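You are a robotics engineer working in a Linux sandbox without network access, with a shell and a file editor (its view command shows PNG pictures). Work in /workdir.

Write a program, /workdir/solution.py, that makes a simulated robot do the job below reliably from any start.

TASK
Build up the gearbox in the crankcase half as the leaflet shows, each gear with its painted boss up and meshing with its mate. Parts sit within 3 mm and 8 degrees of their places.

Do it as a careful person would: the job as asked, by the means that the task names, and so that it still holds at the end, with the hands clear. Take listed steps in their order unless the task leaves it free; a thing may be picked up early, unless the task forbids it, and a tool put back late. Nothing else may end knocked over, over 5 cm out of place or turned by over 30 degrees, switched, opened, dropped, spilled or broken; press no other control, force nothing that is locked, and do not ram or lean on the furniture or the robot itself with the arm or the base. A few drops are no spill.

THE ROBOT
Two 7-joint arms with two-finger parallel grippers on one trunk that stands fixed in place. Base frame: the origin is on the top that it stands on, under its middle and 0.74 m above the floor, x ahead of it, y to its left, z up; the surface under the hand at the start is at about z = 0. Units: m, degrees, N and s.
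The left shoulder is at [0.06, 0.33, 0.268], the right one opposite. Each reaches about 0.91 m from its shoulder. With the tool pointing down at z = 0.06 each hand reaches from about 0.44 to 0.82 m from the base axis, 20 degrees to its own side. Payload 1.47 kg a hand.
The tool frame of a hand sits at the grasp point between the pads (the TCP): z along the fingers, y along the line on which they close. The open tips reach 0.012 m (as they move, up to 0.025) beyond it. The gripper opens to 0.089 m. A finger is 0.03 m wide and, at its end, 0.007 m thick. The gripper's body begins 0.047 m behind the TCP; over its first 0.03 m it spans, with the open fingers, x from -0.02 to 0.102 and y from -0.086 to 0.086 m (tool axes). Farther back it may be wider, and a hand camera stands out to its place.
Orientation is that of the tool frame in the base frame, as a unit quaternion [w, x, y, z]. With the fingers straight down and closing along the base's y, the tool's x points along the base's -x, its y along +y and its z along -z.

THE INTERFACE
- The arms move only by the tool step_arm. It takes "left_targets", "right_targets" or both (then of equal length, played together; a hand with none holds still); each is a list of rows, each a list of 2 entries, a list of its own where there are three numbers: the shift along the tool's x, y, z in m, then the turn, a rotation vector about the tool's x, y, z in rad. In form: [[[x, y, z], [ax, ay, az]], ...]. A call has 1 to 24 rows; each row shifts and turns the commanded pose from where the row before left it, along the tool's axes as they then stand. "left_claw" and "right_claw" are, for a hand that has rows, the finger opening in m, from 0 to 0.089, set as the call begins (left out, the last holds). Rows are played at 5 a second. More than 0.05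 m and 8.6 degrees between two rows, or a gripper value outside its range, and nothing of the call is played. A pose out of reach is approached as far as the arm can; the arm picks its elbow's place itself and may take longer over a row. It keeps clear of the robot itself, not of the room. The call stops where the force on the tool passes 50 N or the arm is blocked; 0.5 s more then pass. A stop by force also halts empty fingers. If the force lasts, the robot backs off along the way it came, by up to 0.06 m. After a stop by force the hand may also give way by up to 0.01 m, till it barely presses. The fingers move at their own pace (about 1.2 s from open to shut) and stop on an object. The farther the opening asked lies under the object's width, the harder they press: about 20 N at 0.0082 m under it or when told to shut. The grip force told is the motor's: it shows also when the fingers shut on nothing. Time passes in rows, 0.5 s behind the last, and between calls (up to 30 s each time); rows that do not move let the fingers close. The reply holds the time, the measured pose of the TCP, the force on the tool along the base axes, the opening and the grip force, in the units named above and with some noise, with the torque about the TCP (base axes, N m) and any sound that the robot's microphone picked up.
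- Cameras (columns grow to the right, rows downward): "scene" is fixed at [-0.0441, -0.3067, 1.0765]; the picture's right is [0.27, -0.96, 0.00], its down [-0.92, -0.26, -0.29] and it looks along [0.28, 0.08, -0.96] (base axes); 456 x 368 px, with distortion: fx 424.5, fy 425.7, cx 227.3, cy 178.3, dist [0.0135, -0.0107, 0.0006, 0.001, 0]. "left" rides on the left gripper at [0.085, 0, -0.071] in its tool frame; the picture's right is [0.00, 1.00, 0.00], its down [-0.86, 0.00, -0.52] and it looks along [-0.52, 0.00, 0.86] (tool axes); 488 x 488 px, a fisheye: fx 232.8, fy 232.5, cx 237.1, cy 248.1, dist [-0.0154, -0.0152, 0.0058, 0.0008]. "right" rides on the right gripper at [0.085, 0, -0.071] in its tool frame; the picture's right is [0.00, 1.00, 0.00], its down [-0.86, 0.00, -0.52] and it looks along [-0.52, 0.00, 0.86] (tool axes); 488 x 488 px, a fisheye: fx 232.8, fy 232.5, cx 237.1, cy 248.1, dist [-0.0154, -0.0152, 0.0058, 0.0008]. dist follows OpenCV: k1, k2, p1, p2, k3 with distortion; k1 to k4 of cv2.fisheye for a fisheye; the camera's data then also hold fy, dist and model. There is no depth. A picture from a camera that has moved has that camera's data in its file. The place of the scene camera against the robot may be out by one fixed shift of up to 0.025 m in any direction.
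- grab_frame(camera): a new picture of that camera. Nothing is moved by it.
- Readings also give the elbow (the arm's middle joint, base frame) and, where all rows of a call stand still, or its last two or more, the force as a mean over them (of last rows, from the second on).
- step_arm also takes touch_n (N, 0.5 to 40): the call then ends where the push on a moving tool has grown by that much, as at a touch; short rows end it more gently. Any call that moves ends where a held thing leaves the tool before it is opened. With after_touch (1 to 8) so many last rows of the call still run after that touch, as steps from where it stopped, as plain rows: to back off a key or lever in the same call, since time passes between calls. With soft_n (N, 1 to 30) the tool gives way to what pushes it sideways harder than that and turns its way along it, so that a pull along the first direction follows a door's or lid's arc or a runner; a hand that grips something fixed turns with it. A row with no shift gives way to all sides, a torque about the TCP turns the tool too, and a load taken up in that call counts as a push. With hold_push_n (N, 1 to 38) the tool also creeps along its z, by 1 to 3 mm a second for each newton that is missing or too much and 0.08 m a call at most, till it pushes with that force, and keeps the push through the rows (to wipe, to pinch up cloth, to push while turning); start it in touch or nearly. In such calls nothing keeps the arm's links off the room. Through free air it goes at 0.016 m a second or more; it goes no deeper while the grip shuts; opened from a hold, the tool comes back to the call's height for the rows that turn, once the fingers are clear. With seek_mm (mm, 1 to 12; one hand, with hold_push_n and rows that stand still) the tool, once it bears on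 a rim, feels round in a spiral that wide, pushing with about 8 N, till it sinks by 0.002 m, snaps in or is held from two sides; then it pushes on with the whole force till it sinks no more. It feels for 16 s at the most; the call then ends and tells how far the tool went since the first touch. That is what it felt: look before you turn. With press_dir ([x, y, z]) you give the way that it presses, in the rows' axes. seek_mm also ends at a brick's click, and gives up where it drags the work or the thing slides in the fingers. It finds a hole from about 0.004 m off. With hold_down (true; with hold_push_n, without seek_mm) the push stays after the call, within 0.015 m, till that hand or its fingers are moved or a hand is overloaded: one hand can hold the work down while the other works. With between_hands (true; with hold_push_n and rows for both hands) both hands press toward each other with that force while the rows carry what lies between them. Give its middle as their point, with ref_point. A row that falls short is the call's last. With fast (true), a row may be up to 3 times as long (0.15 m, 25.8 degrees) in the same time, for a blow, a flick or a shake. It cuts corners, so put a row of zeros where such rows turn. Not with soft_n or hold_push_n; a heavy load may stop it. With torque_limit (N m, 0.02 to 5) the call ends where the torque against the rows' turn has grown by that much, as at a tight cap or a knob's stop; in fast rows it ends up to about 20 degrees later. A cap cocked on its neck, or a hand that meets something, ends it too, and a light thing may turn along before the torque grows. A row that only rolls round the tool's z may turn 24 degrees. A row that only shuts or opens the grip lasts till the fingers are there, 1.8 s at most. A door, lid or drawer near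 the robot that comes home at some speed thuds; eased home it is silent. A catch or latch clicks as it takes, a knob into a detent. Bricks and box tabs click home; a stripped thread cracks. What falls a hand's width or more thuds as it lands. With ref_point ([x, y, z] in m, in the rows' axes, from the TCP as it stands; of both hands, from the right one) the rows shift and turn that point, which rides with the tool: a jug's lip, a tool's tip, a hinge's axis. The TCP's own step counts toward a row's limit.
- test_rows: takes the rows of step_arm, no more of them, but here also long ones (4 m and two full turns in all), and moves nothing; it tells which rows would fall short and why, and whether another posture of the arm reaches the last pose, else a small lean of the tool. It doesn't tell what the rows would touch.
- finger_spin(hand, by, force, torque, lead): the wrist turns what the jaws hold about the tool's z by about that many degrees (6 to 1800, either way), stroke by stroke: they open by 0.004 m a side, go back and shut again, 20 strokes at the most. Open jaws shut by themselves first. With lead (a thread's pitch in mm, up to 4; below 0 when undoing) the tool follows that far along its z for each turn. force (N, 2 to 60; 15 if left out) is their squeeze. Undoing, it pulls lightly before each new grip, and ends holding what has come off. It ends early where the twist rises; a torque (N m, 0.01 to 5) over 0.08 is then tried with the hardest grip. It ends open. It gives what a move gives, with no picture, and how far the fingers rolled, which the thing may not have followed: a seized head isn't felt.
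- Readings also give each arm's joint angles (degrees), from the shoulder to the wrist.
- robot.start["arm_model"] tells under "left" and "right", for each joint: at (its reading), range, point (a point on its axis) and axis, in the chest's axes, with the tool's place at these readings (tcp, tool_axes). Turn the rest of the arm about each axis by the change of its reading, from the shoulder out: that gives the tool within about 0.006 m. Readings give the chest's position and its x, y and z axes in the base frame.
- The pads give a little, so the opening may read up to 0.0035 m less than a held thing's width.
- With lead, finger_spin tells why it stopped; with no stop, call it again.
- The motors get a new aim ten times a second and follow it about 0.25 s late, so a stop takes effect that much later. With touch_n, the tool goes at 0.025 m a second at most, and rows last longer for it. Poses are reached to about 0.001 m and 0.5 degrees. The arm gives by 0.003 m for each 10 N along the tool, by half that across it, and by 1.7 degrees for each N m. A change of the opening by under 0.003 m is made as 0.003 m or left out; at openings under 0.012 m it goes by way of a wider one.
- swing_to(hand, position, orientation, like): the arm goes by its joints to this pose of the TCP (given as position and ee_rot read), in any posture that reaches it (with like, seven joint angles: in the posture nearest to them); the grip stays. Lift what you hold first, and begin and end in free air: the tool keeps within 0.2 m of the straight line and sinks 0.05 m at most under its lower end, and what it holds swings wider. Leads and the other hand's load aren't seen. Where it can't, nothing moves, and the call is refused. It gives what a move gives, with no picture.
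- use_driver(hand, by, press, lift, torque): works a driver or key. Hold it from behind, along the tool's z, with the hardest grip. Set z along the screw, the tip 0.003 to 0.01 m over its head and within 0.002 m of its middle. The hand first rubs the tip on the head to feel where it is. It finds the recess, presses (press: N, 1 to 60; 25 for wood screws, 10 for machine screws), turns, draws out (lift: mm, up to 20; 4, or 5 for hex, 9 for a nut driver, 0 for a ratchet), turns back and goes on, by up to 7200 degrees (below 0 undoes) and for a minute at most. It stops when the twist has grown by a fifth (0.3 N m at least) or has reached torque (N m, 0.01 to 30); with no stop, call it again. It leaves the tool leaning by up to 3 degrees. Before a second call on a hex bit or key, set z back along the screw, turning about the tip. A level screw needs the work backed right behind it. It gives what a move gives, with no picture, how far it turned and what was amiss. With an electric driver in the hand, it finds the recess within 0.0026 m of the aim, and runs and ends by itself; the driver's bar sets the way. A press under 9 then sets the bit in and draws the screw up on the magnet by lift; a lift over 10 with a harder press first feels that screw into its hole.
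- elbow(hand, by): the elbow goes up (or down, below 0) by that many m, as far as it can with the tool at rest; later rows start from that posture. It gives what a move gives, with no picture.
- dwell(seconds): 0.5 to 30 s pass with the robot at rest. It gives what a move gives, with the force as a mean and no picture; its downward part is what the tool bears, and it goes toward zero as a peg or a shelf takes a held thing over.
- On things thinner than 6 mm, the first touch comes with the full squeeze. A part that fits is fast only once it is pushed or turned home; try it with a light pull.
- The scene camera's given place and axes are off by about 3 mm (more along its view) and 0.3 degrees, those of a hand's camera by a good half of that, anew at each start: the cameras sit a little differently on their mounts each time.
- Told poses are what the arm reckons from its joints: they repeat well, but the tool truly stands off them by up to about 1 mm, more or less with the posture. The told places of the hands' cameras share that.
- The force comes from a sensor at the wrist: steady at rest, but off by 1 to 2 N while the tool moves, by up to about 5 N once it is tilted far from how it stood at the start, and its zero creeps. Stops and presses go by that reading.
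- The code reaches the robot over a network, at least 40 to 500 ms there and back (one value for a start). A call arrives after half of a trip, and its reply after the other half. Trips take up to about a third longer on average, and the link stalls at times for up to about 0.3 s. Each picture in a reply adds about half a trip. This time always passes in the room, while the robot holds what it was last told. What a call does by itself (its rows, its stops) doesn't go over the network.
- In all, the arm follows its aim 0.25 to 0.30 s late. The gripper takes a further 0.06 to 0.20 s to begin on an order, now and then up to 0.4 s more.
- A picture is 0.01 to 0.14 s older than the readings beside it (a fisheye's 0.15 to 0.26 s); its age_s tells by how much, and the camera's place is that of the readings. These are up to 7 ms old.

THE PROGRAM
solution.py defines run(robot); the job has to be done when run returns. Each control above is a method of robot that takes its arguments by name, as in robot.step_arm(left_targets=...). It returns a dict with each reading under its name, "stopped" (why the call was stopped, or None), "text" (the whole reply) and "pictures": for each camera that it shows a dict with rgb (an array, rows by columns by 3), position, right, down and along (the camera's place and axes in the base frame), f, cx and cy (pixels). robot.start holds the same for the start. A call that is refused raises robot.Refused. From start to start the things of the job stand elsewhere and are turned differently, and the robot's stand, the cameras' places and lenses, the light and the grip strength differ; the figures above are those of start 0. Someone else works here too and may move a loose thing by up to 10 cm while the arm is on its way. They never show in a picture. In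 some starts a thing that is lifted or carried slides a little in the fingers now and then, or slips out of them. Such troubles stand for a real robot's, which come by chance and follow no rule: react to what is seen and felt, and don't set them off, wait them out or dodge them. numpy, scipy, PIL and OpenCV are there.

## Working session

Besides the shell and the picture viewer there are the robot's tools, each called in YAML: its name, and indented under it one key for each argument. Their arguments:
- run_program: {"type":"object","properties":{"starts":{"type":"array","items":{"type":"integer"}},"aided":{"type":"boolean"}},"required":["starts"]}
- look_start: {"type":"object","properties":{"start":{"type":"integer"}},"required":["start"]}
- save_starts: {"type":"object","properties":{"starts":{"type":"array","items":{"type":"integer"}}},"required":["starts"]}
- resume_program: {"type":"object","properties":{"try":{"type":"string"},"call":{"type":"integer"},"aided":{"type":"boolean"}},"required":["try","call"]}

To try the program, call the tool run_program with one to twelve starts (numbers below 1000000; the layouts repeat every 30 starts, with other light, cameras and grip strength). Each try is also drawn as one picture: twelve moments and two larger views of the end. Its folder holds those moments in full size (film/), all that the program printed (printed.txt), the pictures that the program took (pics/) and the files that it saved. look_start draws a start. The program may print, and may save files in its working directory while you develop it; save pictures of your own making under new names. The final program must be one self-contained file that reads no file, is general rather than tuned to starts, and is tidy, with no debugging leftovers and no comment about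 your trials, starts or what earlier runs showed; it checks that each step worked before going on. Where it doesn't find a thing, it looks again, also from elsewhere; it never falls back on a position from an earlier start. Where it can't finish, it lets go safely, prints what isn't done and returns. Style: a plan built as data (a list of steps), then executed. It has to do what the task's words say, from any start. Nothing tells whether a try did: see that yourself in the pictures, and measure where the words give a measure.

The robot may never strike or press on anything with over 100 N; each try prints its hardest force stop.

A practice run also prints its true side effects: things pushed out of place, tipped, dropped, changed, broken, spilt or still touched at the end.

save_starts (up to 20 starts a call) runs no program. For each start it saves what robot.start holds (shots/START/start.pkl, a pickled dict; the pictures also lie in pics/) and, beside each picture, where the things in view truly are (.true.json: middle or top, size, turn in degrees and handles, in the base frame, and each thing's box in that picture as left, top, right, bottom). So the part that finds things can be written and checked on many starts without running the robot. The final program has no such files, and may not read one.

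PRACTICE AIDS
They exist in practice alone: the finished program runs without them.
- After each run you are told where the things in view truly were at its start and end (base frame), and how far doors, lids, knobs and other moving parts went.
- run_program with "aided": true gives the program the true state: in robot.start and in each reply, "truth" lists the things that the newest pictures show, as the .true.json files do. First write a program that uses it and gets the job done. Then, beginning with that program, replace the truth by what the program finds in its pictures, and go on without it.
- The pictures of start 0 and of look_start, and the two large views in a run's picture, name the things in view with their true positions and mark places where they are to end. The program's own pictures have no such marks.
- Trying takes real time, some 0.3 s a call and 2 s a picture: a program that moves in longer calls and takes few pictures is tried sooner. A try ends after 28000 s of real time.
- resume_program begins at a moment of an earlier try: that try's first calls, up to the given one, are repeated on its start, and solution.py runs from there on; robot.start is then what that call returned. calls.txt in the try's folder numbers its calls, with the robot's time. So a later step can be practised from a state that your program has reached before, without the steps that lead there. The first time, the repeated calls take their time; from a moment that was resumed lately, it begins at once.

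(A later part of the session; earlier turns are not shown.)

```bash
cd /workdir && cat src/34_sight.py src/35_find.py
```

```text
# ---------------------------------------------------------------- matching a part with pictures

CHANCE = np.random.default_rng(1)
UNTOLD = 0.6


def spaced(chosen, count):
    """At most so many of the chosen, evenly spread, as indices."""
    indices = np.flatnonzero(chosen)
    return indices[np.linspace(0, len(indices) - 1, min(count, len(indices))).astype(int)]


class Sight:
    """What a view would show of a part that stands about at a pose, among the solids in the room."""

    def __init__(self, shape, pose, view, solids):
        self.shape, self.view = shape, view
        self.toward = view.pose.at - pose.along(shape.height / 2)
        frame = self.facing(pose)
        row = (shape.directions @ (self.toward @ frame.axes)).argmax()

        def shown(points):
            return view.shows(view.project(frame(points))) & ~meets(solids, frame(points), view.pose.at - frame(points))

        def on_background(points):
            return ~meets([solid for solid in solids if not solid.plain], frame(points), frame(points) - view.pose.at)

        edges = shape.edges.only(shape.edge_seen[row])
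        self.edges = edges.only(shown(edges.points))
        self.share = len(self.edges.points) / len(edges.points)
        skin, halo = spaced(shape.skin_seen[row], 60), spaced(shape.halo_seen[row], 40)
        skin, halo = skin[shown(shape.skin[skin])], halo[shown(shape.halo[halo])]
        self.spots = np.concatenate([shape.skin[skin], shape.halo[halo]])
        self.tints = np.concatenate([shape.skin_tint[skin], np.full(len(halo), BACKGROUND)])
        self.shares = np.repeat([0.35 / max(len(skin), 10), 0.2 / max(len(halo), 10)], [len(skin), len(halo)])
        self.shares *= on_background(self.spots) | ~np.isin(self.tints, (GREY, BACKGROUND))
        if shape.teeth:
            face = shape.rough[int(self.toward @ pose.axis > 0)]
            angles = np.arange(4 * shape.teeth) * 90 / shape.teeth
            self.pitch_circle = (shape.radius - MODULE) * heading(angles) + face * UP
            self.teeth_shown = shown(self.pitch_circle)

    def facing(self, pose):
        return Pose(pose.at, self.shape.facing(pose.axes, self.toward))

    def rate(self, at, axes, broad=False):
        """How well each of some poses explains the picture, up to 1: by its edges, its tints and its teeth."""
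        view, turned = self.view, self.shape.facing(axes, self.toward).transpose(0, 2, 1)

        def pixels(points):
            return view.project(at[:, None] + points @ turned)

        edges = self.edges.only(spaced(np.ones(len(self.edges.points)), 80))
        on_edge = pixels(edges.points)
        run = pixels(edges.points + edges.tangents) - on_edge
        (x, y), lengths = np.moveaxis(unit(run), -1, 0), norm(run[0])
        grain = sample(view.broad_grain if broad else view.grain, on_edge) / GRAIN_SCALE
        mark = (grain[..., 0] * (y * y - x * x) - grain[..., 1] * 2 * x * y) @ lengths / max(lengths.sum(), 12)
        mark = 0.6 * np.minimum(mark, 0.3 + 0.5 * mark)
        support = (view.tints(view.cells(pixels(self.spots))) * TINT_SUPPORT[self.tints]).sum(-1)
        mark += 0.5 * UNTOLD + (support - UNTOLD) @ self.shares
        if self.shape.teeth:
            shades = sample(view.smooth, pixels(self.pitch_circle))
            ripple = (shades - np.roll(shades, 2, 1)) * self.teeth_shown[:, None]
            ripple /= norm(ripple)[..., None] + 3
            beat = np.einsum("pkc,k->pc", ripple, 1j ** np.arange(len(self.pitch_circle)))
            mark += 0.5 * (norm(abs(beat)) - 0.25 * self.teeth_shown.sum()) / max(self.teeth_shown.sum(), 60)
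        return mark


def sights_of(shape, pose, views, solids, count=5):
    """The part as the nearest views would show it."""
    middle = pose.along(shape.height / 2)
    showing = [view for view in views if view.shows(view.project(middle)) and norm(view.pose.at - middle) < 480]
    showing.sort(key=lambda view: norm(view.pose.at - middle))
    return [Sight(shape, pose, view, solids) for view in showing[:count]]


def rate(sights, poses, broad=False):
    at, axes = np.array([pose.at for pose in poses]), np.array([pose.axes for pose in poses])
    mark = np.average([sight.rate(at, axes, broad) for sight in sights], 0,
                      [(sight.share + 0.01) / norm(sight.toward) for sight in sights])
    return 0.3 + (mark - 0.3) * min(1, max(sight.share for sight in sights) / 0.6)


def jostle(sights, pose, spread, rounds, crowd=60):
    """Improves a pose by trying many near it, round after round. Also gives its rating."""
    spread = np.array(spread, float)
    for _ in range(rounds):
        middle = pose.along(sights[0].shape.height / 2)
        steps = CHANCE.normal(size=(crowd, 6)) * spread
        steps[0] = 0
        poses = [pose.turned(rotation, middle).shifted(step[:3]) for rotation, step in zip(turn(steps[:, 3:]), steps)]
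        best = steps[np.argsort(-rate(sights, poses, spread[0] > 1.8))[:crowd // 10]]
        pose = pose.turned(turn(best[:, 3:].mean(0)), middle).shifted(best[:, :3].mean(0))
        spread = 0.5 * spread + 0.4 * best.std(0)
    return pose, rate(sights, [pose])[0]


def fit_pose(sights, pose, spread, reaches=(3, 2, 1.5, 1.5), axes=np.eye(3)):
    """Fits a part's edges to the pictures, within a spread of shifts and turns. Also gives the share that agree."""
    springs = np.kron(np.eye(2), axes) / spread
    stiffness, strain = springs @ springs.T, np.zeros(6)
    for reach in reaches:
        middle, rows = pose.along(sights[0].shape.height / 2), []
        for sight in sights:
            edges = sight.edges.placed(sight.facing(pose))
            offset, slope, clearness = seek_edges(sight.view, edges, reach)
            rows.append((rigid_slopes(slope, edges.points, middle), offset, clearness))
        slopes, offsets, weights = map(np.concatenate, zip(*rows))
        step = robust_step(slopes, offsets, weights, reach, stiffness, strain)
        strain += step
        pose = pose.turned(turn(step[3:]), middle).shifted(step[:3])
    return pose, np.sum(weights * (abs(offsets) < 0.6)) / max(len(weights), 20)


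# ---------------------------------------------------------------- finding parts

VOXEL = 4.0
LEVELS = (0, 12, 20)
FOUND, SURE = 0.46, 0.6


class Hull:
    """A box of the room in voxels: how surely each one is filled, with which paint, and how surely it is empty.

    Parts are sought in it with their lowest points at some levels.
    """

    def __init__(self, views, low, high, levels=LEVELS):
        self.low, self.levels = low, levels
        size = np.ceil((high - low) / VOXEL).astype(int)
        self.evidence = np.zeros((BACKGROUND + 1, *size), np.float32)
        for first in range(0, size[0], 8):
            slab = self.evidence[:, first:first + 8]
            grid = self.points(np.moveaxis(np.indices(slab.shape[1:]), 0, -1) + (first, 0, 0))
            counts, sums = np.zeros(slab.shape[1:]), np.zeros((*slab.shape[1:], BACKGROUND + 1))
            for view in views:
                near = np.nonzero(norm(grid[:, :, 0] - view.pose.at) < 470)
                cells = view.cells(view.project(grid[near]))
                sums[near] += view.tints(cells) * view.free[cells][..., None]
                counts[near] += view.free[cells]
            shares = np.moveaxis(np.maximum(sums, 0), -1, 0) / np.maximum(counts, 2)
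            filled = shares[:BACKGROUND].sum(0) ** 2
            slab[:] = [filled, *(filled ** 0.3 * shares[1:BACKGROUND] ** 0.7), 1 - filled]

    def points(self, cells):
        return self.low + VOXEL * cells

    def footprints(self):
        """Where large things stand."""
        filled = (self.evidence[GREY, :, :, :1] > 0.6).astype(np.uint8)
        labels, count = ndimage.label(cv2.morphologyEx(filled, cv2.MORPH_OPEN, np.ones((9, 9), np.uint8)))
        patches = [np.argwhere(labels[..., None] == label) for label in range(1, count + 1)]
        return [self.points(cells) for cells in patches if len(cells) > 400]

    def leave_out(self, solids, margin):
        for cells in np.array_split(np.argwhere(self.evidence[GREY] > 0.03), 12):
            inside = gaps_to(solids, self.points(cells)[:, None], margin).min(1) < margin
            self.evidence[(slice(BACKGROUND), *cells[inside].T)] = 0

    def match(self, shape, axes, level):
        """For a part that rests on a level in one attitude: how well it matches at each place, and its foot's height.

        The upper side counts for more, since low down bare steel mirrors the board.
        """
        foot = level - shape.lowest(axes)
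        core = shape.core @ axes.T
        weights = 0.3 + (core[:, 2] - core[:, 2].min()) / np.ptp(core[:, 2])
        surround = shape.surround @ axes.T
        surround = surround[surround[:, 2] > core[:, 2].mean() - 3][:40]
        painted = spaced(shape.skin_tint != GREY, 30)
        groups = [(core, GREY, weights / weights.sum()), (surround, BACKGROUND, 0.7 / len(surround)),
                  (shape.skin[painted] @ axes.T, shape.skin_tint[painted], 0.5 / max(len(painted), 1))]
        _, rows, columns, layers = self.evidence.shape
        total = np.zeros((rows, columns), np.float32)
        for points, channels, weights in groups:
            cells = np.round((points + (foot - self.low[2]) * UP) / VOXEL).astype(int)
            for i, j, k, channel, weight in np.broadcast(*cells.T, channels, weights):
                layer = self.evidence[channel, max(i, 0):rows + min(i, 0), max(j, 0):columns + min(j, 0),
                                      min(max(k, 0), layers - 1)]
                total[max(-i, 0):rows - max(i, 0), max(-j, 0):columns - max(j, 0)] += np.float32(weight) * layer
        return total, foot

    def guesses(self, shape, attitudes, count):
        """The distinct poses in which a part matches best."""
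        found, distinct = [], []
        for axes, level in itertools.product(attitudes, self.levels):
            total, foot = self.match(shape, axes, level)
            peaks = np.argwhere((total >= cv2.dilate(total, np.ones((5, 5), np.uint8))) & (total > 0.65))
            for i, j in peaks[np.argsort(-total[tuple(peaks.T)])[:count]]:
                found.append((total[i, j], i, j, foot, axes))
        for _, i, j, foot, axes in sorted(found, key=lambda guess: -guess[0]):
            pose = Pose(self.points(vec(i, j, 0)) + (foot - self.low[2]) * UP, axes)
            if not any(norm(pose.along(shape.height / 2) - other.along(shape.height / 2)) < 10
                       and between(pose.axis, other.axis) < 35 for other in distinct):
                distinct.append(pose)
            if len(distinct) == count:
                break
        return distinct


def tipped(slant, count):
    return [turn(heading(side), slant) for side in np.arange(count) * 360 / count]


def attitudes(shape):
    """The ways in which a part may rest: upright, lying, leaning."""
    if not shape.round:
        return [[turn(UP, side) @ turn(EAST, slant) for side in range(0, end, 15)]
                for slant, end in ((0, 180), (90, 360), (60, 360))]
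    if shape.height > 2 * shape.radius + 5:
        return [[np.eye(3)], tipped(90, 36) + tipped(180, 1),
                [axes for slant in (20, 35, 48, 60, 72, 82, 105, 130) for axes in tipped(slant, 24)]]
    return [[np.eye(3)], tipped(28, 8) + tipped(180, 1), tipped(55, 8) + tipped(90, 12) + tipped(150, 8)]


def is_vacant(shape, pose, parts):
    """Whether a part at a pose would fill none of the same room as the known ones."""
    return all(np.mean(other.shape.distance(other.pose.local(pose(shape.skin))) < 0.5) < 0.08
               and np.mean(shape.distance(pose.local(other.pose(other.shape.skin))) < 0.5) < 0.08
               for other in parts if other.pose)


def implausible(shape, pose, solids):
    """Whether a part at a pose would float, or be deep inside something tall such as the leaflet."""
    tall, skin = [solid for solid in solids if solid.high[2] > RIM_TOP + 5], pose(shape.skin)[:, None]
    return gaps_to(solids, skin).min() > 5 or np.mean(gaps_to(tall, skin).min(1) < -8) > 0.3


def play_of(shape):
    """The shifts and turns by which a rough pose may be out."""
    tilt = min(12, 250 / max(shape.height, 2 * shape.radius))
    return vec(2, 2, 2, tilt, tilt, tilt)


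def rested(shape, pose, solids, level=None):
    """The nearest pose in which a part stands or lies flat on the bench, the board, the rail or the case."""
    standing = abs(pose.axis[2]) > 0.7
    axis = unit(pose.axis * ((0, 0, 1) if standing else (1, 1, 0)))
    pose = pose.turned(swing(pose.axis, axis), pose.along(shape.height / 2))
    if not shape.round:
        pose = pose.turned(swing(pose.axes[:, 0], unit(pose.axes[:, 0] * (1, 1, 0))), pose.along(shape.height / 2))
    low = pose.at[2] + shape.lowest(pose.axes)
    levels = LEVELS + (CASE_FLOOR, CRANK_BOSS[2], MAIN_SEAT[2])
    probes = np.array([[vec(*pose.along(shape.height / 2)[:2], level - 2)] for level in levels])
    borne = gaps_to(solids, probes).min(1) < 0
    levels = [level for level, held in zip(levels, borne) if held][int(borne[1]):]
    return pose.shifted(((level or min(levels, key=lambda level: abs(level - low))) - low) * UP)


def polished(shape, pose, views, solids, spread):
    sights = sights_of(shape, pose, views, solids)
    if not sights:
        return pose, 0.0
    trials = [jostle(sights, pose, spread, 4)]
    if spread[3] and trials[0][1] > 0.4 and trials[0][0].axis[2] < 0.99:
        trials += [jostle(sights, trials[0][0], spread * (1, 1, 1, wider, wider, wider), 7, 100) for wider in (1, 1.4, 1.8)]
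    pose, _ = max(trials, key=lambda trial: trial[1])
    fitted, _ = fit_pose(sights, pose, 2 * spread + 0.01)
    scores = rate(sights, [pose, fitted])
    return (fitted if scores[1] > scores[0] - 0.03 else pose), scores.max()


def refined(shape, pose, views, solids):
    """The pose near a rough one that the pictures bear out best, resting flat if they allow it, and its score."""
    flat, flat_score = polished(shape, rested(shape, pose, solids), views, solids, play_of(shape) * (1, 1, 0, 0, 0, 1))
    apart = between(flat.axis, pose.axis) > 10 or norm(flat.at - pose.at) > 7
    free, free_score = polished(shape, pose if apart else flat, views, solids, play_of(shape))
    if flat_score > free_score - 0.04 or abs(free.axis[2]) > 0.99 and norm(free.at - flat.at) < 3:
        return flat, max(flat_score, free_score - 0.04)
    return free, free_score - 0.04


def end_for_end(shape, pose):
    """The pose turned over, with the part's bulk kept where it is."""
    return pose.turned(turn(pose.axes[:, 1], 180), pose.along(shape.bulk))


def either_way(shape, pose, views, solids):
    """A rough pose refined, or else the same end for end; in doubt a part stands the right way up."""
    ways = [pose] if shape.reversible else [pose, end_for_end(shape, pose)]
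    return max((refined(shape, way, views, solids) for way in ways), key=lambda found: found[1] + 0.03 * found[0].axis[2])


def candidates(shape, guesses, views, solids, known, count):
    """The few of some rough poses that the pictures bear out best, refined and scored."""
    tried = []
    for pose in guesses:
        sights = sights_of(shape, pose, views, solids)
        if sum(sight.share > 0.3 for sight in sights) > 1:
            tried.append(jostle(sights, pose, play_of(shape) * (1 if pose.axis[2] == 1 else 2), 4, 50))
    tried = [trial for trial in tried if not implausible(shape, trial[0], solids) and is_vacant(shape, trial[0], known)]
    tried.sort(key=lambda trial: -trial[1])
    return [refined(shape, pose, views, solids) for pose, _ in tried[:count]]


@dataclass(eq=False)
class Part:
    """One of the gearbox' parts. While it is sought, it has a doubtful pose or none, and maybe a spot where it was lost."""
    shape: Shape
    pose: Pose = None
    score: float = 0.0
    sought: bool = True
    lost_at: np.ndarray = None
    seated: bool = False
    mishaps: Counter = field(default_factory=Counter)
    refuted: list = field(default_factory=list)

    def lose(self, near):
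        self.pose, self.score, self.sought, self.lost_at = None, 0.0, True, near

    def refute(self):
        """Notes that the part is not where it seemed to be."""
        self.refuted.append(self.middle)
        self.lose(self.middle)

    @property
    def middle(self):
        return self.pose.along(self.shape.height / 2)

    @property
    def solid(self):
        return Solid(self.pose, self.shape.low, self.shape.high, self.shape.distance)


def locate(parts, hulls, views, room, berths=(), caution=0.0):
    """Finds the parts that are sought, trying some berths and their doubtful poses along with the hulls' guesses.

    The striking ones come first, as a piece of one can pass for a plain part. Caution holds a find back till more
    attitudes have been tried. Gives the doubtful finds, the best first.
    """
    offers = [(part.score, part.shape, part.pose) for part in parts if part.sought and part.pose]
    for part in parts:
        part.pose = None if part.sought else part.pose
    stages = [[part for part in parts if part.shape not in (MAIN_SHAFT, LAY_SHAFT, WASHER, DOWEL)],
              [part for part in parts if part.shape in (MAIN_SHAFT, LAY_SHAFT)],
              [part for part in parts if part.shape in (WASHER, DOWEL)]]
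    passes = [(0, 5, 0.62 + caution), (1, 12, 0.6 + caution), (2, 16, 0.56), (0, 16, 0.54), (2, 80, FOUND), (0, 16, FOUND)]
    for stage, (way, tries, bar) in itertools.product(stages, passes):
        known = [part for part in parts if part.pose]
        missing = [part for part in stage if not part.pose]
        solids = room + [part.solid for part in known]
        for hull in hulls if missing else ():
            hull.leave_out([part.solid for part in known], 4)
            for shape, count in Counter(part.shape for part in missing).items():
                guesses = hull.guesses(shape, attitudes(shape)[way], tries * count + 2)
                guesses += [pose for owner, pose in berths if owner is shape and not way]
                refuted = [spot for part in missing if part.shape is shape for spot in part.refuted]
                offers += [(score - 0.12 * sum(norm(pose.along(shape.height / 2) - spot) < 8 for spot in refuted), shape, pose)
                           for pose, score in candidates(shape, guesses, views, solids, known, count + way + 1)]
        offers.sort(key=lambda offer: -offer[0])
        for score, shape, pose in offers:
            takers = [part for part in missing if part.shape is shape and not part.pose]
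            if takers and score > bar and is_vacant(shape, pose, parts):
                takers[0].pose, takers[0].score, takers[0].sought = pose, score, score < SURE
    TRACE("offers", offers)
    return [(shape, pose.along(shape.height / 2)) for _, shape, pose in offers if is_vacant(shape, pose, parts)]
```

```bash
cd /workdir && cat src/40_arm.py src/50_grips.py src/60_plan.py
```

```text
# ---------------------------------------------------------------- arms

STILL = [[0, 0, 0], [0, 0, 0]]
CRUISE = 240


def straight(start, goal, stride=40.0):
    """Poses along a straight line."""
    rotation = turn_of(goal.axes @ start.axes.T)
    count = int(np.ceil(max(norm(goal.at - start.at) / stride, norm(rotation) / 8, 1)))
    return [Pose(start.at + t * (goal.at - start.at), turn(rotation, t) @ start.axes)
            for t in np.arange(1, count + 1) / count]


def at_height(pose, height):
    return pose.shifted((height - pose.at[2]) * UP)


class Arm:
    """One arm with its gripper and its camera. While it holds a part, it knows of that carry."""

    def __init__(self, robot, side):
        self.robot, self.side = robot, side
        self.sign = 1 if side == "left" else -1
        self.reading = robot.start
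        self.shoulder = 1000 * (np.array(robot.start["chest position"]) + robot.start["arm_model"][side]["point"][0])
        self.rest = upright_tool(self.shoulder + (230, self.sign * 200, 62), self.sign * 40)
        self.mount, self.white = np.zeros(9), np.ones(3)
        self.other = self.carry = None

    def read(self, name):
        return np.array(self.reading[f"{self.side}_{name}"], float)

    @property
    def tool(self):
        w, x, y, z = self.read("ee_rot")
        return Pose(1000 * self.read("position"), Rotation.from_quat([x, y, z, w]).as_matrix())

    @property
    def gap(self):
        return 1000 * float(self.read("finger_gap"))

    def pinches(self, width):
        return self.read("finger_force") > 5 and abs(self.gap - width) < 2.5

    def wrist(self, tool):
        """Where the wrist stands from the shoulder, seen from above."""
        return (tool.along(-WRIST) - self.shoulder) * (1, 1, 0)

    def twist(self, tool):
        """How far the camera stands from the side that faces away from the shoulder: about the last joint's angle."""
        return wrap(lean_and_side(tool.axes)[1] - azimuth(self.wrist(tool)))

    def apart(self, tool):
        """How far the wrist, the camera and the fingers stay from the other arm's shoulder, seen from above."""
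        spots = np.array([tool.along(-WRIST), tool(CAMERA_IN_TOOL), tool.at])
        return (norm((spots - self.other.shoulder)[:, :2]) - (60, 25, 65)).min()

    def strain(self, tool):
        """A cost for a pose that grows toward the ends of the arm's reach."""
        reach, lean, apart = norm(self.wrist(tool)), between(tool.axis, -UP), self.apart(tool)
        if not 172 < reach < 705 or lean > 100 or apart < 115:
            return np.inf
        return (self.twist(tool) / 130) ** 4 + (lean / 60) ** 2 + ((reach - 430) / 240) ** 6 + (135 / apart) ** 6

    def sweep(self, start, goal, twist=None):
        """Poses at one height that take the wrist round the shoulder, and keep the last joint in its range."""
        (lean, side), (goal_lean, _) = lean_and_side(start.axes), lean_and_side(goal.axes)
        near, far = self.wrist(start), self.wrist(goal)
        pan, tilt = wrap(azimuth(far) - azimuth(near)), norm(goal_lean - lean)
        roll = self.twist(goal) - (self.twist(start) if twist is None else twist) + pan
        far = turn(UP, -pan) @ far
        length = np.hypot(norm(far - near), np.radians(pan) * max(norm(near), norm(far))) + np.radians(tilt) * WRIST
        count = int(np.ceil(max(length / 42, (abs(roll) + tilt) / 8, 1)))
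        poses = []
        for t in np.arange(1, count + 1) / count:
            axes = turn(lean + t * (goal_lean - lean)) @ upright_tool(near, side + t * roll).axes
            wrist = self.shoulder + turn(UP, t * pan) @ (near + t * (far - near))
            poses.append(at_height(Pose(wrist + WRIST * axes[:, 2], axes), goal.at[2]))
        return poses

    def sweep_on(self, start, goal):
        """A sweep that begins with the last joint as it now stands."""
        twist, joint = self.twist(start), self.sign * self.read("joint angles")[6]
        return self.sweep(start, goal, twist + 360 * round((joint - twist) / 360))

    def rows(self, poses):
        steps = [a.inverse() * b for a, b in zip([self.tool] + poses, poses)]
        return [[(step.at / 1000).tolist(), np.radians(turn_of(step.axes)).tolist()] for step in steps]

    def reaches(self, poses):
        """Whether the arm would follow a path, from its present posture."""
        try:
            rows = self.rows(poses[::-len(poses) // 24][::-1])
            return f"{self.side} hand would fall short" not in self.robot.test_rows(**{f"{self.side}_targets": rows})
        except self.robot.Refused:
            return False

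    def can_visit(self, *stops):
        """Whether the arm would get to some poses in turn, going up, across and down to each."""
        path = [self.tool]
        for stop in stops:
            ends = [at_height(end, max(CRUISE, min(path[-1].at[2], stop.at[2]))) for end in (path[-1], stop)]
            across = (self.sweep if len(path) > 1 else self.sweep_on)(*ends)
            path += [ends[0], *across[::-len(across) * len(stops) // 18][::-1], stop]
        return self.reaches(path[1:])

    def order(self, control, **arguments):
        """Works one of the robot's controls, and tells why it was stopped, if it was."""
        try:
            self.reading = self.other.reading = control(**arguments)
        except self.robot.Refused as refusal:
            raise Setback(f"the {self.side} arm refused: {refusal}") from refusal
        return self.reading["stopped"]

    def play(self, rows, opening=None, **options):
        if opening is not None:
            options[f"{self.side}_claw"] = float(np.clip(opening, 0, WIDE_OPEN)) / 1000
        for first in range(0, len(rows), 24):
            if stopped := self.order(self.robot.step_arm, **{f"{self.side}_targets": rows[first:first + 24]}, **options):
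                return stopped
        return None

    def move(self, goal, stride=40.0, **options):
        return self.play(self.rows(straight(self.tool, goal, stride)), **options)

    def set_fingers(self, opening):
        self.play([STILL] * 3, opening)

    def press(self, force, poses=(), **options):
        """Pushes straight down, standing still or going through some poses."""
        rows = self.rows(list(poses)) or [STILL] * 6
        return self.play(rows, hold_push_n=force, press_dir=(-UP @ self.tool.axes).tolist(), **options)

    def raise_elbow(self):
        """Lifts the elbow: sagged to one side, it drives the shoulder's joints to their ends."""
        self.order(self.robot.elbow, hand=self.side, by=0.3)

    def unwind(self):
        """Goes by the joints to the rest pose, in an easy posture, setting out from any height that allows it."""
        x, y, z, w = Rotation.from_matrix(self.rest.axes).as_quat().tolist()
        for height in 380, 310, 250:
            self.move(at_height(self.tool, height))
            with suppress(Setback):
                return self.order(self.robot.swing_to, hand=self.side, orientation=[w, x, y, z],
                                  position=(at_height(self.rest, 380).at / 1000).tolist(),
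                                  like=[40 * self.sign, -25, 0, 135, 0, 55, 0])
        raise Setback(f"the {self.side} arm finds no way back")

    def view_of(self, reply):
        return View(reply["pictures"][self.side], self.tool, self.gap, self.mount.copy(), self.white)

    def look(self):
        return self.view_of(self.robot.grab_frame(camera=self.side))


# ---------------------------------------------------------------- grips and carries

PLAY, TIGHT_PLAY, FIRM = 9.0, 5.0, 13.0
AWKWARD, TOO_AWKWARD = 12, 30
IN_THE_AIR = 190


@dataclass(frozen=True)
class Grip:
    """A way to pinch a part across a width, with a cost that is the higher the weaker it is.

    The tool is tilted from the part's axis, about the line on which the fingers close, and then rolled. The fingers'
    lower corner lies at a height over the part's foot, and so far short of its axis. From there they may sink on by
    feel. They come open by the play, and are asked to close by the squeeze more than the part lets them.
    """
    width: float
    height: float
    tilt: float = 0
    short: float = 15
    cost: float = 0
    sink: float = 0
    roll: float = 0
    squeeze: float = FIRM
    play: float = PLAY
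    frame: Pose = SIDEWAYS

    @property
    def opening(self):
        return self.width + self.play

    @property
    def hold(self):
        """The tool's pose in the part's frame."""
        axes = turn(NORTH, self.tilt) @ np.diag([1.0, -1.0, -1.0])
        at = vec(self.short, 0, self.height) - axes @ vec(15, 0, tip_reach(self.width))
        return self.frame * Pose(at, axes @ turn(UP, self.roll))


SHAFT_GRIPS = [Grip(14.6, 64), Grip(14.6, 74, cost=0.5), Grip(14.6, 85, cost=1.5), Grip(14.6, 66, 22, 12, 1),
               Grip(14.6, 64, 45, 10, 1.5), Grip(14.6, 48, 45, 14.7, 2), Grip(14.6, 43, 90, -6, 1.5),
               Grip(14.6, 70, 90, -6, 2)]
GRIPS = {
    BEARING: [Grip(34.4, 3.5), Grip(34.4, 3.5, 0, 7, 1), Grip(34.4, 3, 15, 5, 1.5), Grip(34.4, 2.6, 30, 2, 2.5),
              Grip(34.4, 2.4, 45, 0, 3.5), Grip(34.4, 6.8, cost=4), Grip(34.4, -18, 90, -8, 4)],
    MAIN_SHAFT: SHAFT_GRIPS,
    LAY_SHAFT: SHAFT_GRIPS,
    WASHER: [Grip(26.8, -5.5), Grip(26.8, -3.5, cost=2), Grip(26.8, -5, 0, 6, 1.5), Grip(26.8, -5, 20, 5, 1.5),
             Grip(26.8, -2, 30, 0, 3, squeeze=3)]
    + [Grip(26.8, 0.9, tilt, short, cost, 3, squeeze=2, play=TIGHT_PLAY)
       for tilt, short, cost in ((45, 0.9, 3.5), (32, 1, 4), (20, 1.5, 5), (10, 2, 6), (0, 3, 7), (0, 15, 7))],
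    DRUM: [Grip(34.2, 48), Grip(34.2, 58, cost=0.5), Grip(34.2, 68, cost=1.5), Grip(34.2, 50, 22, 13, 1),
           Grip(34.2, 43, 45, 7, 1.5), Grip(34.2, 42, 60, 1, 2), Grip(34.2, 25, 90, -12, 1.5),
           Grip(34.2, 48, 90, -12, 2), Grip(34.2, 34, 90, -6, 4)],
    SPINDLE: [Grip(13.8, 54), Grip(13.8, 64, cost=0.5), Grip(13.8, 73, cost=1.5), Grip(13.8, 55, 22, 12, 1),
              Grip(13.8, 54, 45, 10, 1.5), Grip(13.8, 54, 60, 4, 2), Grip(13.8, 54, 90, -10, 2),
              Grip(27.6, 19, 90, -10, 1.5), Grip(27.6, 19, 90, -5, 4), Grip(13.8, 52, 90, -4.5, 4.5)],
    DOWEL: [Grip(10, 9.8), Grip(10, 12, cost=1.5), Grip(10, 9.8, 0, 6, 1), Grip(10, 9.8, 15, 4, 1.5),
            Grip(10, 9.5, 30, 1, 3), Grip(10, 9.5, 45, 0, 4), Grip(10, 12.5, 90, -4.1, 2, 1.5)],
    STRAINER: [Grip(44, 18), Grip(44, 25, cost=1), Grip(44, 19, 25, 3, 2), Grip(44, 20, 90, -1.6, 2, 2),
               Grip(44, 5, 45, 19.6, 3, 2), Grip(34, 2, 90, -1.6, 2, 2, roll=90)],
}


def gear_grips(shape):
    """By the boss, right down on the face if that is wide enough for the open fingers; or by the teeth."""
    height, sink = (9.3, 1.2) if shape.radius > 18.5 else (9.8, 0)
    across = 2 * shape.radius
    return [Grip(24.4, height, sink=sink), Grip(24.4, height, 0, 6, 1.5, sink), Grip(24.4, height, 20, 2, 3),
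            Grip(across, 1.5, 45, 0, 3.5), Grip(across, -11, 90, -8, 3), Grip(across, 9, 180, -15, 2),
            Grip(across, 6, 180, -15, 2.5), Grip(across, 9, 205, -3, 3)]


def grips_of(shape):
    grips = GRIPS.get(shape) or gear_grips(shape)
    grips = grips + [replace(grip, roll=grip.roll + 180) for grip in grips if grip.tilt % 180 or abs(grip.short) != 15]
    return sorted(grips, key=lambda grip: grip.cost)


def improvised_grips(part, solids, draws=80000):
    """Grips drawn by chance all over a part's waists: the best of those that find room where it lies."""
    shape, found = part.shape, []
    pose, thin = Pose(part.pose.at, shape.facing(part.pose.axes, UP)), shape.height < 3
    for frame, width, low, high in shape.waists:
        tilts, rolls, spins = (CHANCE.choice(values, draws) for values in (range(0, 360, 5), (0, 180), shape.spins))
        inward, deep = np.exp(CHANCE.uniform(np.log(0.5 if thin else 1.5), np.log((15, 10)), (draws, 2))).T
        bites = np.stack([15 + (15 - inward) * CHANCE.choice((-1, 1), draws), 0 * deep, deep], 1)
        spots, tilted = CHANCE.uniform(low, high, (draws, 3)), turn(tilts[:, None] * NORTH) @ np.diag([1.0, -1.0, -1.0])
        corners, spun = spots + np.einsum("nij,nj->ni", tilted, bites), pose.axes @ turn(spins[:, None] * UP)
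        at = pose.at + np.einsum("nij,nj->ni", spun, frame(corners - tilted @ vec(15, 0, tip_reach(width))))
        axes = spun @ frame.axes @ tilted @ turn(rolls[:, None] * UP)
        costs = 3 + 5 / np.sqrt(np.minimum(inward, deep)) + norm(frame(spots) - shape.bulk * UP) / 10
        costs += 5 * (shape.teeth > 0 and frame.at[0] > 0)
        totals, kept = costs + 8 * (1 + axes[:, 2, 2]), np.flatnonzero(axes[:, 2, 2] < -0.5)
        hand = hand_points(width + TIGHT_PLAY)
        tips = np.concatenate([corners_of(*box) for box in hand_boxes(width + TIGHT_PLAY)[:2]])
        for points, rise, most in (tips, 0, draws), (hand[::17], 0, 6000), (hand, 0, 600), (hand, 25, 100):
            kept = kept[np.argsort(totals[kept])[:most]]
            placed = at[kept, None] + points @ axes[kept].transpose(0, 2, 1) + rise * UP
            gaps = gaps_to(solids + [part.solid] * (not rise), placed, 3).min(1)
            totals[kept] -= gaps / 2
            kept = kept[gaps > 0.8]
        found += [(totals[k], Grip(width, corners[k, 2], tilts[k], corners[k, 0], costs[k], 1.5, rolls[k],
                                   2 if thin else FIRM, TIGHT_PLAY, frame)) for k in kept[:12]]
    return [grip for _, grip in sorted(found, key=lambda entry: entry[0])[:20]]


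def best_tool(arm, shape, hold, opening, pose, solids, bound):
    """The least awkward way round a part in which the tool can hold it, and its cost, if that is under a bound."""
    pose = Pose(pose.at, shape.facing(pose.axes, UP))
    tools = [pose * hold.turned(turn(UP, spin), np.zeros(3)) for spin in shape.spins]
    costs = np.array([arm.strain(tool) for tool in tools])
    lifts = [(25, 0), (60, 0)] if pose.at[2] < IN_THE_AIR else []
    for ways in [(0, 0)], [(0, 0), (0, 22), (0, 45), *lifts]:
        tools, costs = [tool for tool, cost in zip(tools, costs) if cost < bound], costs[costs < bound]
        if not tools:
            return None, np.inf
        passed = [tool.shifted(up * UP - back * tool.axis) for tool in tools for up, back in ways]
        gaps = gaps_along(solids, hand_points(opening), passed).reshape(len(tools), len(ways), -1).min(1)
        totals = costs + crowding(gaps)
        costs[totals > totals.min() + 2] = np.inf
    return tools[totals.argmin()], totals.min()


def moved_with(tool, before, after, whole=False):
    """The tool's pose when a part goes from one pose to another; its spin counts only if the whole pose does."""
    rotation = after.axes @ before.axes.T if whole else swing(before.axis, after.axis)
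    return tool.turned(rotation, before.at).shifted(after.at - before.at)


@dataclass(eq=False)
class Carry:
    """How a part gets from a source to a target: by which arm, in which grip, and the tool's two poses.

    Once the part is gripped, held is its pose in the tool's frame.
    """
    cost: float
    part: Part
    arm: Arm
    grip: Grip
    source: Pose
    pick: Pose
    target: Pose = None
    place: Pose = None
    held: Pose = None

    @property
    def pose(self):
        return self.arm.tool * self.held

    @property
    def pinch(self):
        """The middle of where the pads bear on the part, in the tool's frame."""
        points = self.held(self.part.shape.skin)
        beyond = box_distance(points[:, ::2], vec(-15, -15), vec(15, tip_reach(self.grip.width))) - abs(points[:, 1])
        return points[np.argsort(beyond)[:12]].mean(0) * (1, 0, 1)

    def grasp(self, pose):
        """Notes that the fingers have shut on the part, which squares it up between them."""
        shape = self.part.shape
        self.held = self.arm.tool.inverse() * pose
        across = self.held.axes @ (self.source.axes.T @ self.pick.axes[:, 1])
        if shape.round and abs(self.held.axis[1]) < 0.7:
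            across = unit(NORTH - self.held.axis * self.held.axis[1])
        self.held = self.held.turned(swing(across, NORTH), self.pinch)
        middle = shape.height / 2 * UP
        self.held = self.held.shifted((self.grip.hold.local(middle) - self.held(middle)) * NORTH)
        self.arm.carry = self

    def placing(self, target):
        """The tool's pose, near the planned one, that brings the part as it lies in the fingers to a target."""
        return moved_with(self.place, self.place * self.held, target)

    def divert(self, targets, solids):
        """Aims at the easiest target in reach, for the part as it lies in the fingers. Tells whether there is one."""
        ways = [(*best_tool(self.arm, self.part.shape, self.held.inverse(), self.grip.opening, target, solids, TOO_AWKWARD),
                 target) for target in targets]
        for place, cost, target in sorted(ways, key=lambda way: way[1]):
            if cost < TOO_AWKWARD and self.arm.can_visit(place):
                self.target, self.place = target, place
                return True
        return False

    def check(self):
        if not self.arm.pinches(self.grip.width):
            self.part.lose(self.arm.tool.at)
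            self.arm.carry = None
            self.arm.set_fingers(self.grip.opening)
            raise Setback("it slipped out of the fingers", 0.2)


def takings(part, pose, grips, arms, solids):
    """The ways in which some arms can take a part that lies at a pose, as carries that have no target yet."""
    shape, found = part.shape, []
    sources = [pose] + [pose * Pose(shape.height * UP, turn(EAST, 180))] * bool(shape.reversible)
    for grip, arm, source in itertools.product(grips, arms, sources):
        spent = grip.cost + 2 * part.mishaps[arm, grip]
        pick, cost = best_tool(arm, shape, grip.hold, grip.opening, source, solids, TOO_AWKWARD - spent)
        if spent + cost < TOO_AWKWARD:
            found.append(Carry(spent + cost, part, arm, grip, source, pick))
    return found


def by_cost(carries):
    return sorted(carries, key=lambda carry: carry.cost)


def aimed(takes, targets, solids, bound):
    """Carries aimed at one of some targets, that cost less than a bound and little more than their arm's best."""
    found = []
    for take, target in itertools.product(by_cost(takes), targets):
        left = min([bound] + [carry.cost + 4 for carry in found if carry.arm is take.arm]) - take.cost
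        if left > 0:
            place, cost = best_tool(take.arm, take.part.shape, take.grip.hold, take.grip.opening, target, solids, left)
            if cost < left:
                found.append(replace(take, cost=take.cost + cost, target=target, place=place))
    return by_cost(found)


def pinned(part, others):
    """Whether one of some other parts lies over a part, so that it would be lifted along."""
    solids, skin = [other.solid for other in others], part.shape.skin
    skin = skin[gaps_to(solids, part.pose(skin)[:, None]).min(1) > 1.5]
    return gaps_along(solids, skin, [part.pose.shifted(rise * UP) for rise in range(4, 100, 4)]).min() < -1


# ---------------------------------------------------------------- the plan

@dataclass(frozen=True, eq=False)
class Step:
    """One part to fit: where its foot ends in the case's frame, and the height at which it enters its seat.

    Some parts go over a shaft. Each is pushed home with a force, in N: in the fingers, or by tamping it afterwards.
    """
    page: int
    name: str
    shape: Shape
    seat: np.ndarray
    foot: float
    mouth: float
    push: float
    shaft: Shape = None
    tamped: bool = False

    def home(self, case):
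        return case * Pose(vec(*self.seat[:2], self.foot), turn(UP, 90))

    def handed_in(self, case):
        """Where the fingers let go of the part."""
        return at_height(self.home(case), self.mouth if self.tamped else self.foot)


SHAFT_TOP = 141
PLAN = [
    Step(2, "main shaft's bearing", BEARING, MAIN_SEAT, 50, 56, 18, tamped=True),
    Step(2, "lay shaft's bearing", BEARING, LAY_SEAT, 50, 56, 18, tamped=True),
    Step(3, "main shaft", MAIN_SHAFT, MAIN_SEAT, 38, 61, 8),
    Step(3, "lay shaft", LAY_SHAFT, LAY_SEAT, 38, 61, 8),
    Step(4, "white lay gear", gear(34, GREY), LAY_SEAT, 63, SHAFT_TOP, 4, LAY_SHAFT),
    Step(5, "red main gear", gear(17, RED), MAIN_SEAT, 79, SHAFT_TOP, 4, MAIN_SHAFT),
    Step(5, "red lay gear", gear(31, RED), LAY_SEAT, 79, SHAFT_TOP, 4, LAY_SHAFT),
    Step(6, "yellow main gear", gear(20, YELLOW), MAIN_SEAT, 95, SHAFT_TOP, 4, MAIN_SHAFT),
    Step(6, "yellow lay gear", gear(28, YELLOW), LAY_SEAT, 95, SHAFT_TOP, 4, LAY_SHAFT),
    Step(7, "blue main gear", gear(26, BLUE), MAIN_SEAT, 111, SHAFT_TOP, 4, MAIN_SHAFT),
    Step(7, "blue lay gear", gear(22, BLUE), LAY_SEAT, 111, SHAFT_TOP, 4, LAY_SHAFT),
    Step(8, "main shaft's thrust washer", WASHER, MAIN_SEAT, 127, SHAFT_TOP, 2, MAIN_SHAFT),
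    Step(8, "lay shaft's thrust washer", WASHER, LAY_SEAT, 127, SHAFT_TOP, 2, LAY_SHAFT),
    Step(9, "shift drum", DRUM, DRUM_BOSS, 38, 56, 8),
    Step(9, "kick start spindle", SPINDLE, KICK_BOSS, 38, 56, 8),
    Step(10, "far dowel", DOWEL, FAR_LUG, 50, 58, 7),
    Step(10, "near dowel", DOWEL, NEAR_LUG, 50, 58, 7),
    Step(10, "oil strainer", STRAINER, SLOT, 36, 50, 7),
]

# Where the board's holders can take a part's foot, in the case's frame.
BERTHS = [(shape, vec(x, y, z)) for shape, x, ys, z in [
    (MAIN_SHAFT, 92, (188, 238), 13), (LAY_SHAFT, 92, (188, 238), 13), (WASHER, -71, (193, 253), 20),
    (STRAINER, -126, (-227,), 12), (DOWEL, -126, (-302, -352), 12)] for y in ys]

# Where each hand looks from, in the case's frame: the TCP and its camera's side. The first four show the case.
SURVEY = {"left": [(-20, -10, 190, -100), (-20, -10, 150, -10), (-10, 15, 190, -10), (-20, -10, 190, 70),
                   (-140, 130, 220, 20), (-60, 300, 220, -100), (60, 200, 220, -90), (75, 300, 220, 0), (20, 320, 220, 90)],
          "right": [(10, -25, 190, 170), (-20, -30, 190, 100), (-20, -30, 150, 10), (-20, -30, 190, -70),
                    (-140, -150, 220, 0), (-50, -280, 220, 100), (60, -290, 220, 0), (0, -310, 220, -90)]}
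WORK_AREA = vec(-330, -480, 0), vec(290, 480, 124)
CASE_AREA = vec(-124, -176, 20), vec(140, 172, 168)

# Where a hand holds a part out to the other one, with the part's top toward the taker.
HANDOVERS = {side: [Pose(vec(320, y, 235), turn(EAST, sign * slant)) for y in (0, -120, 120) for slant in (90, 68, 45)]
             for side, sign in (("left", 1), ("right", -1))}
```

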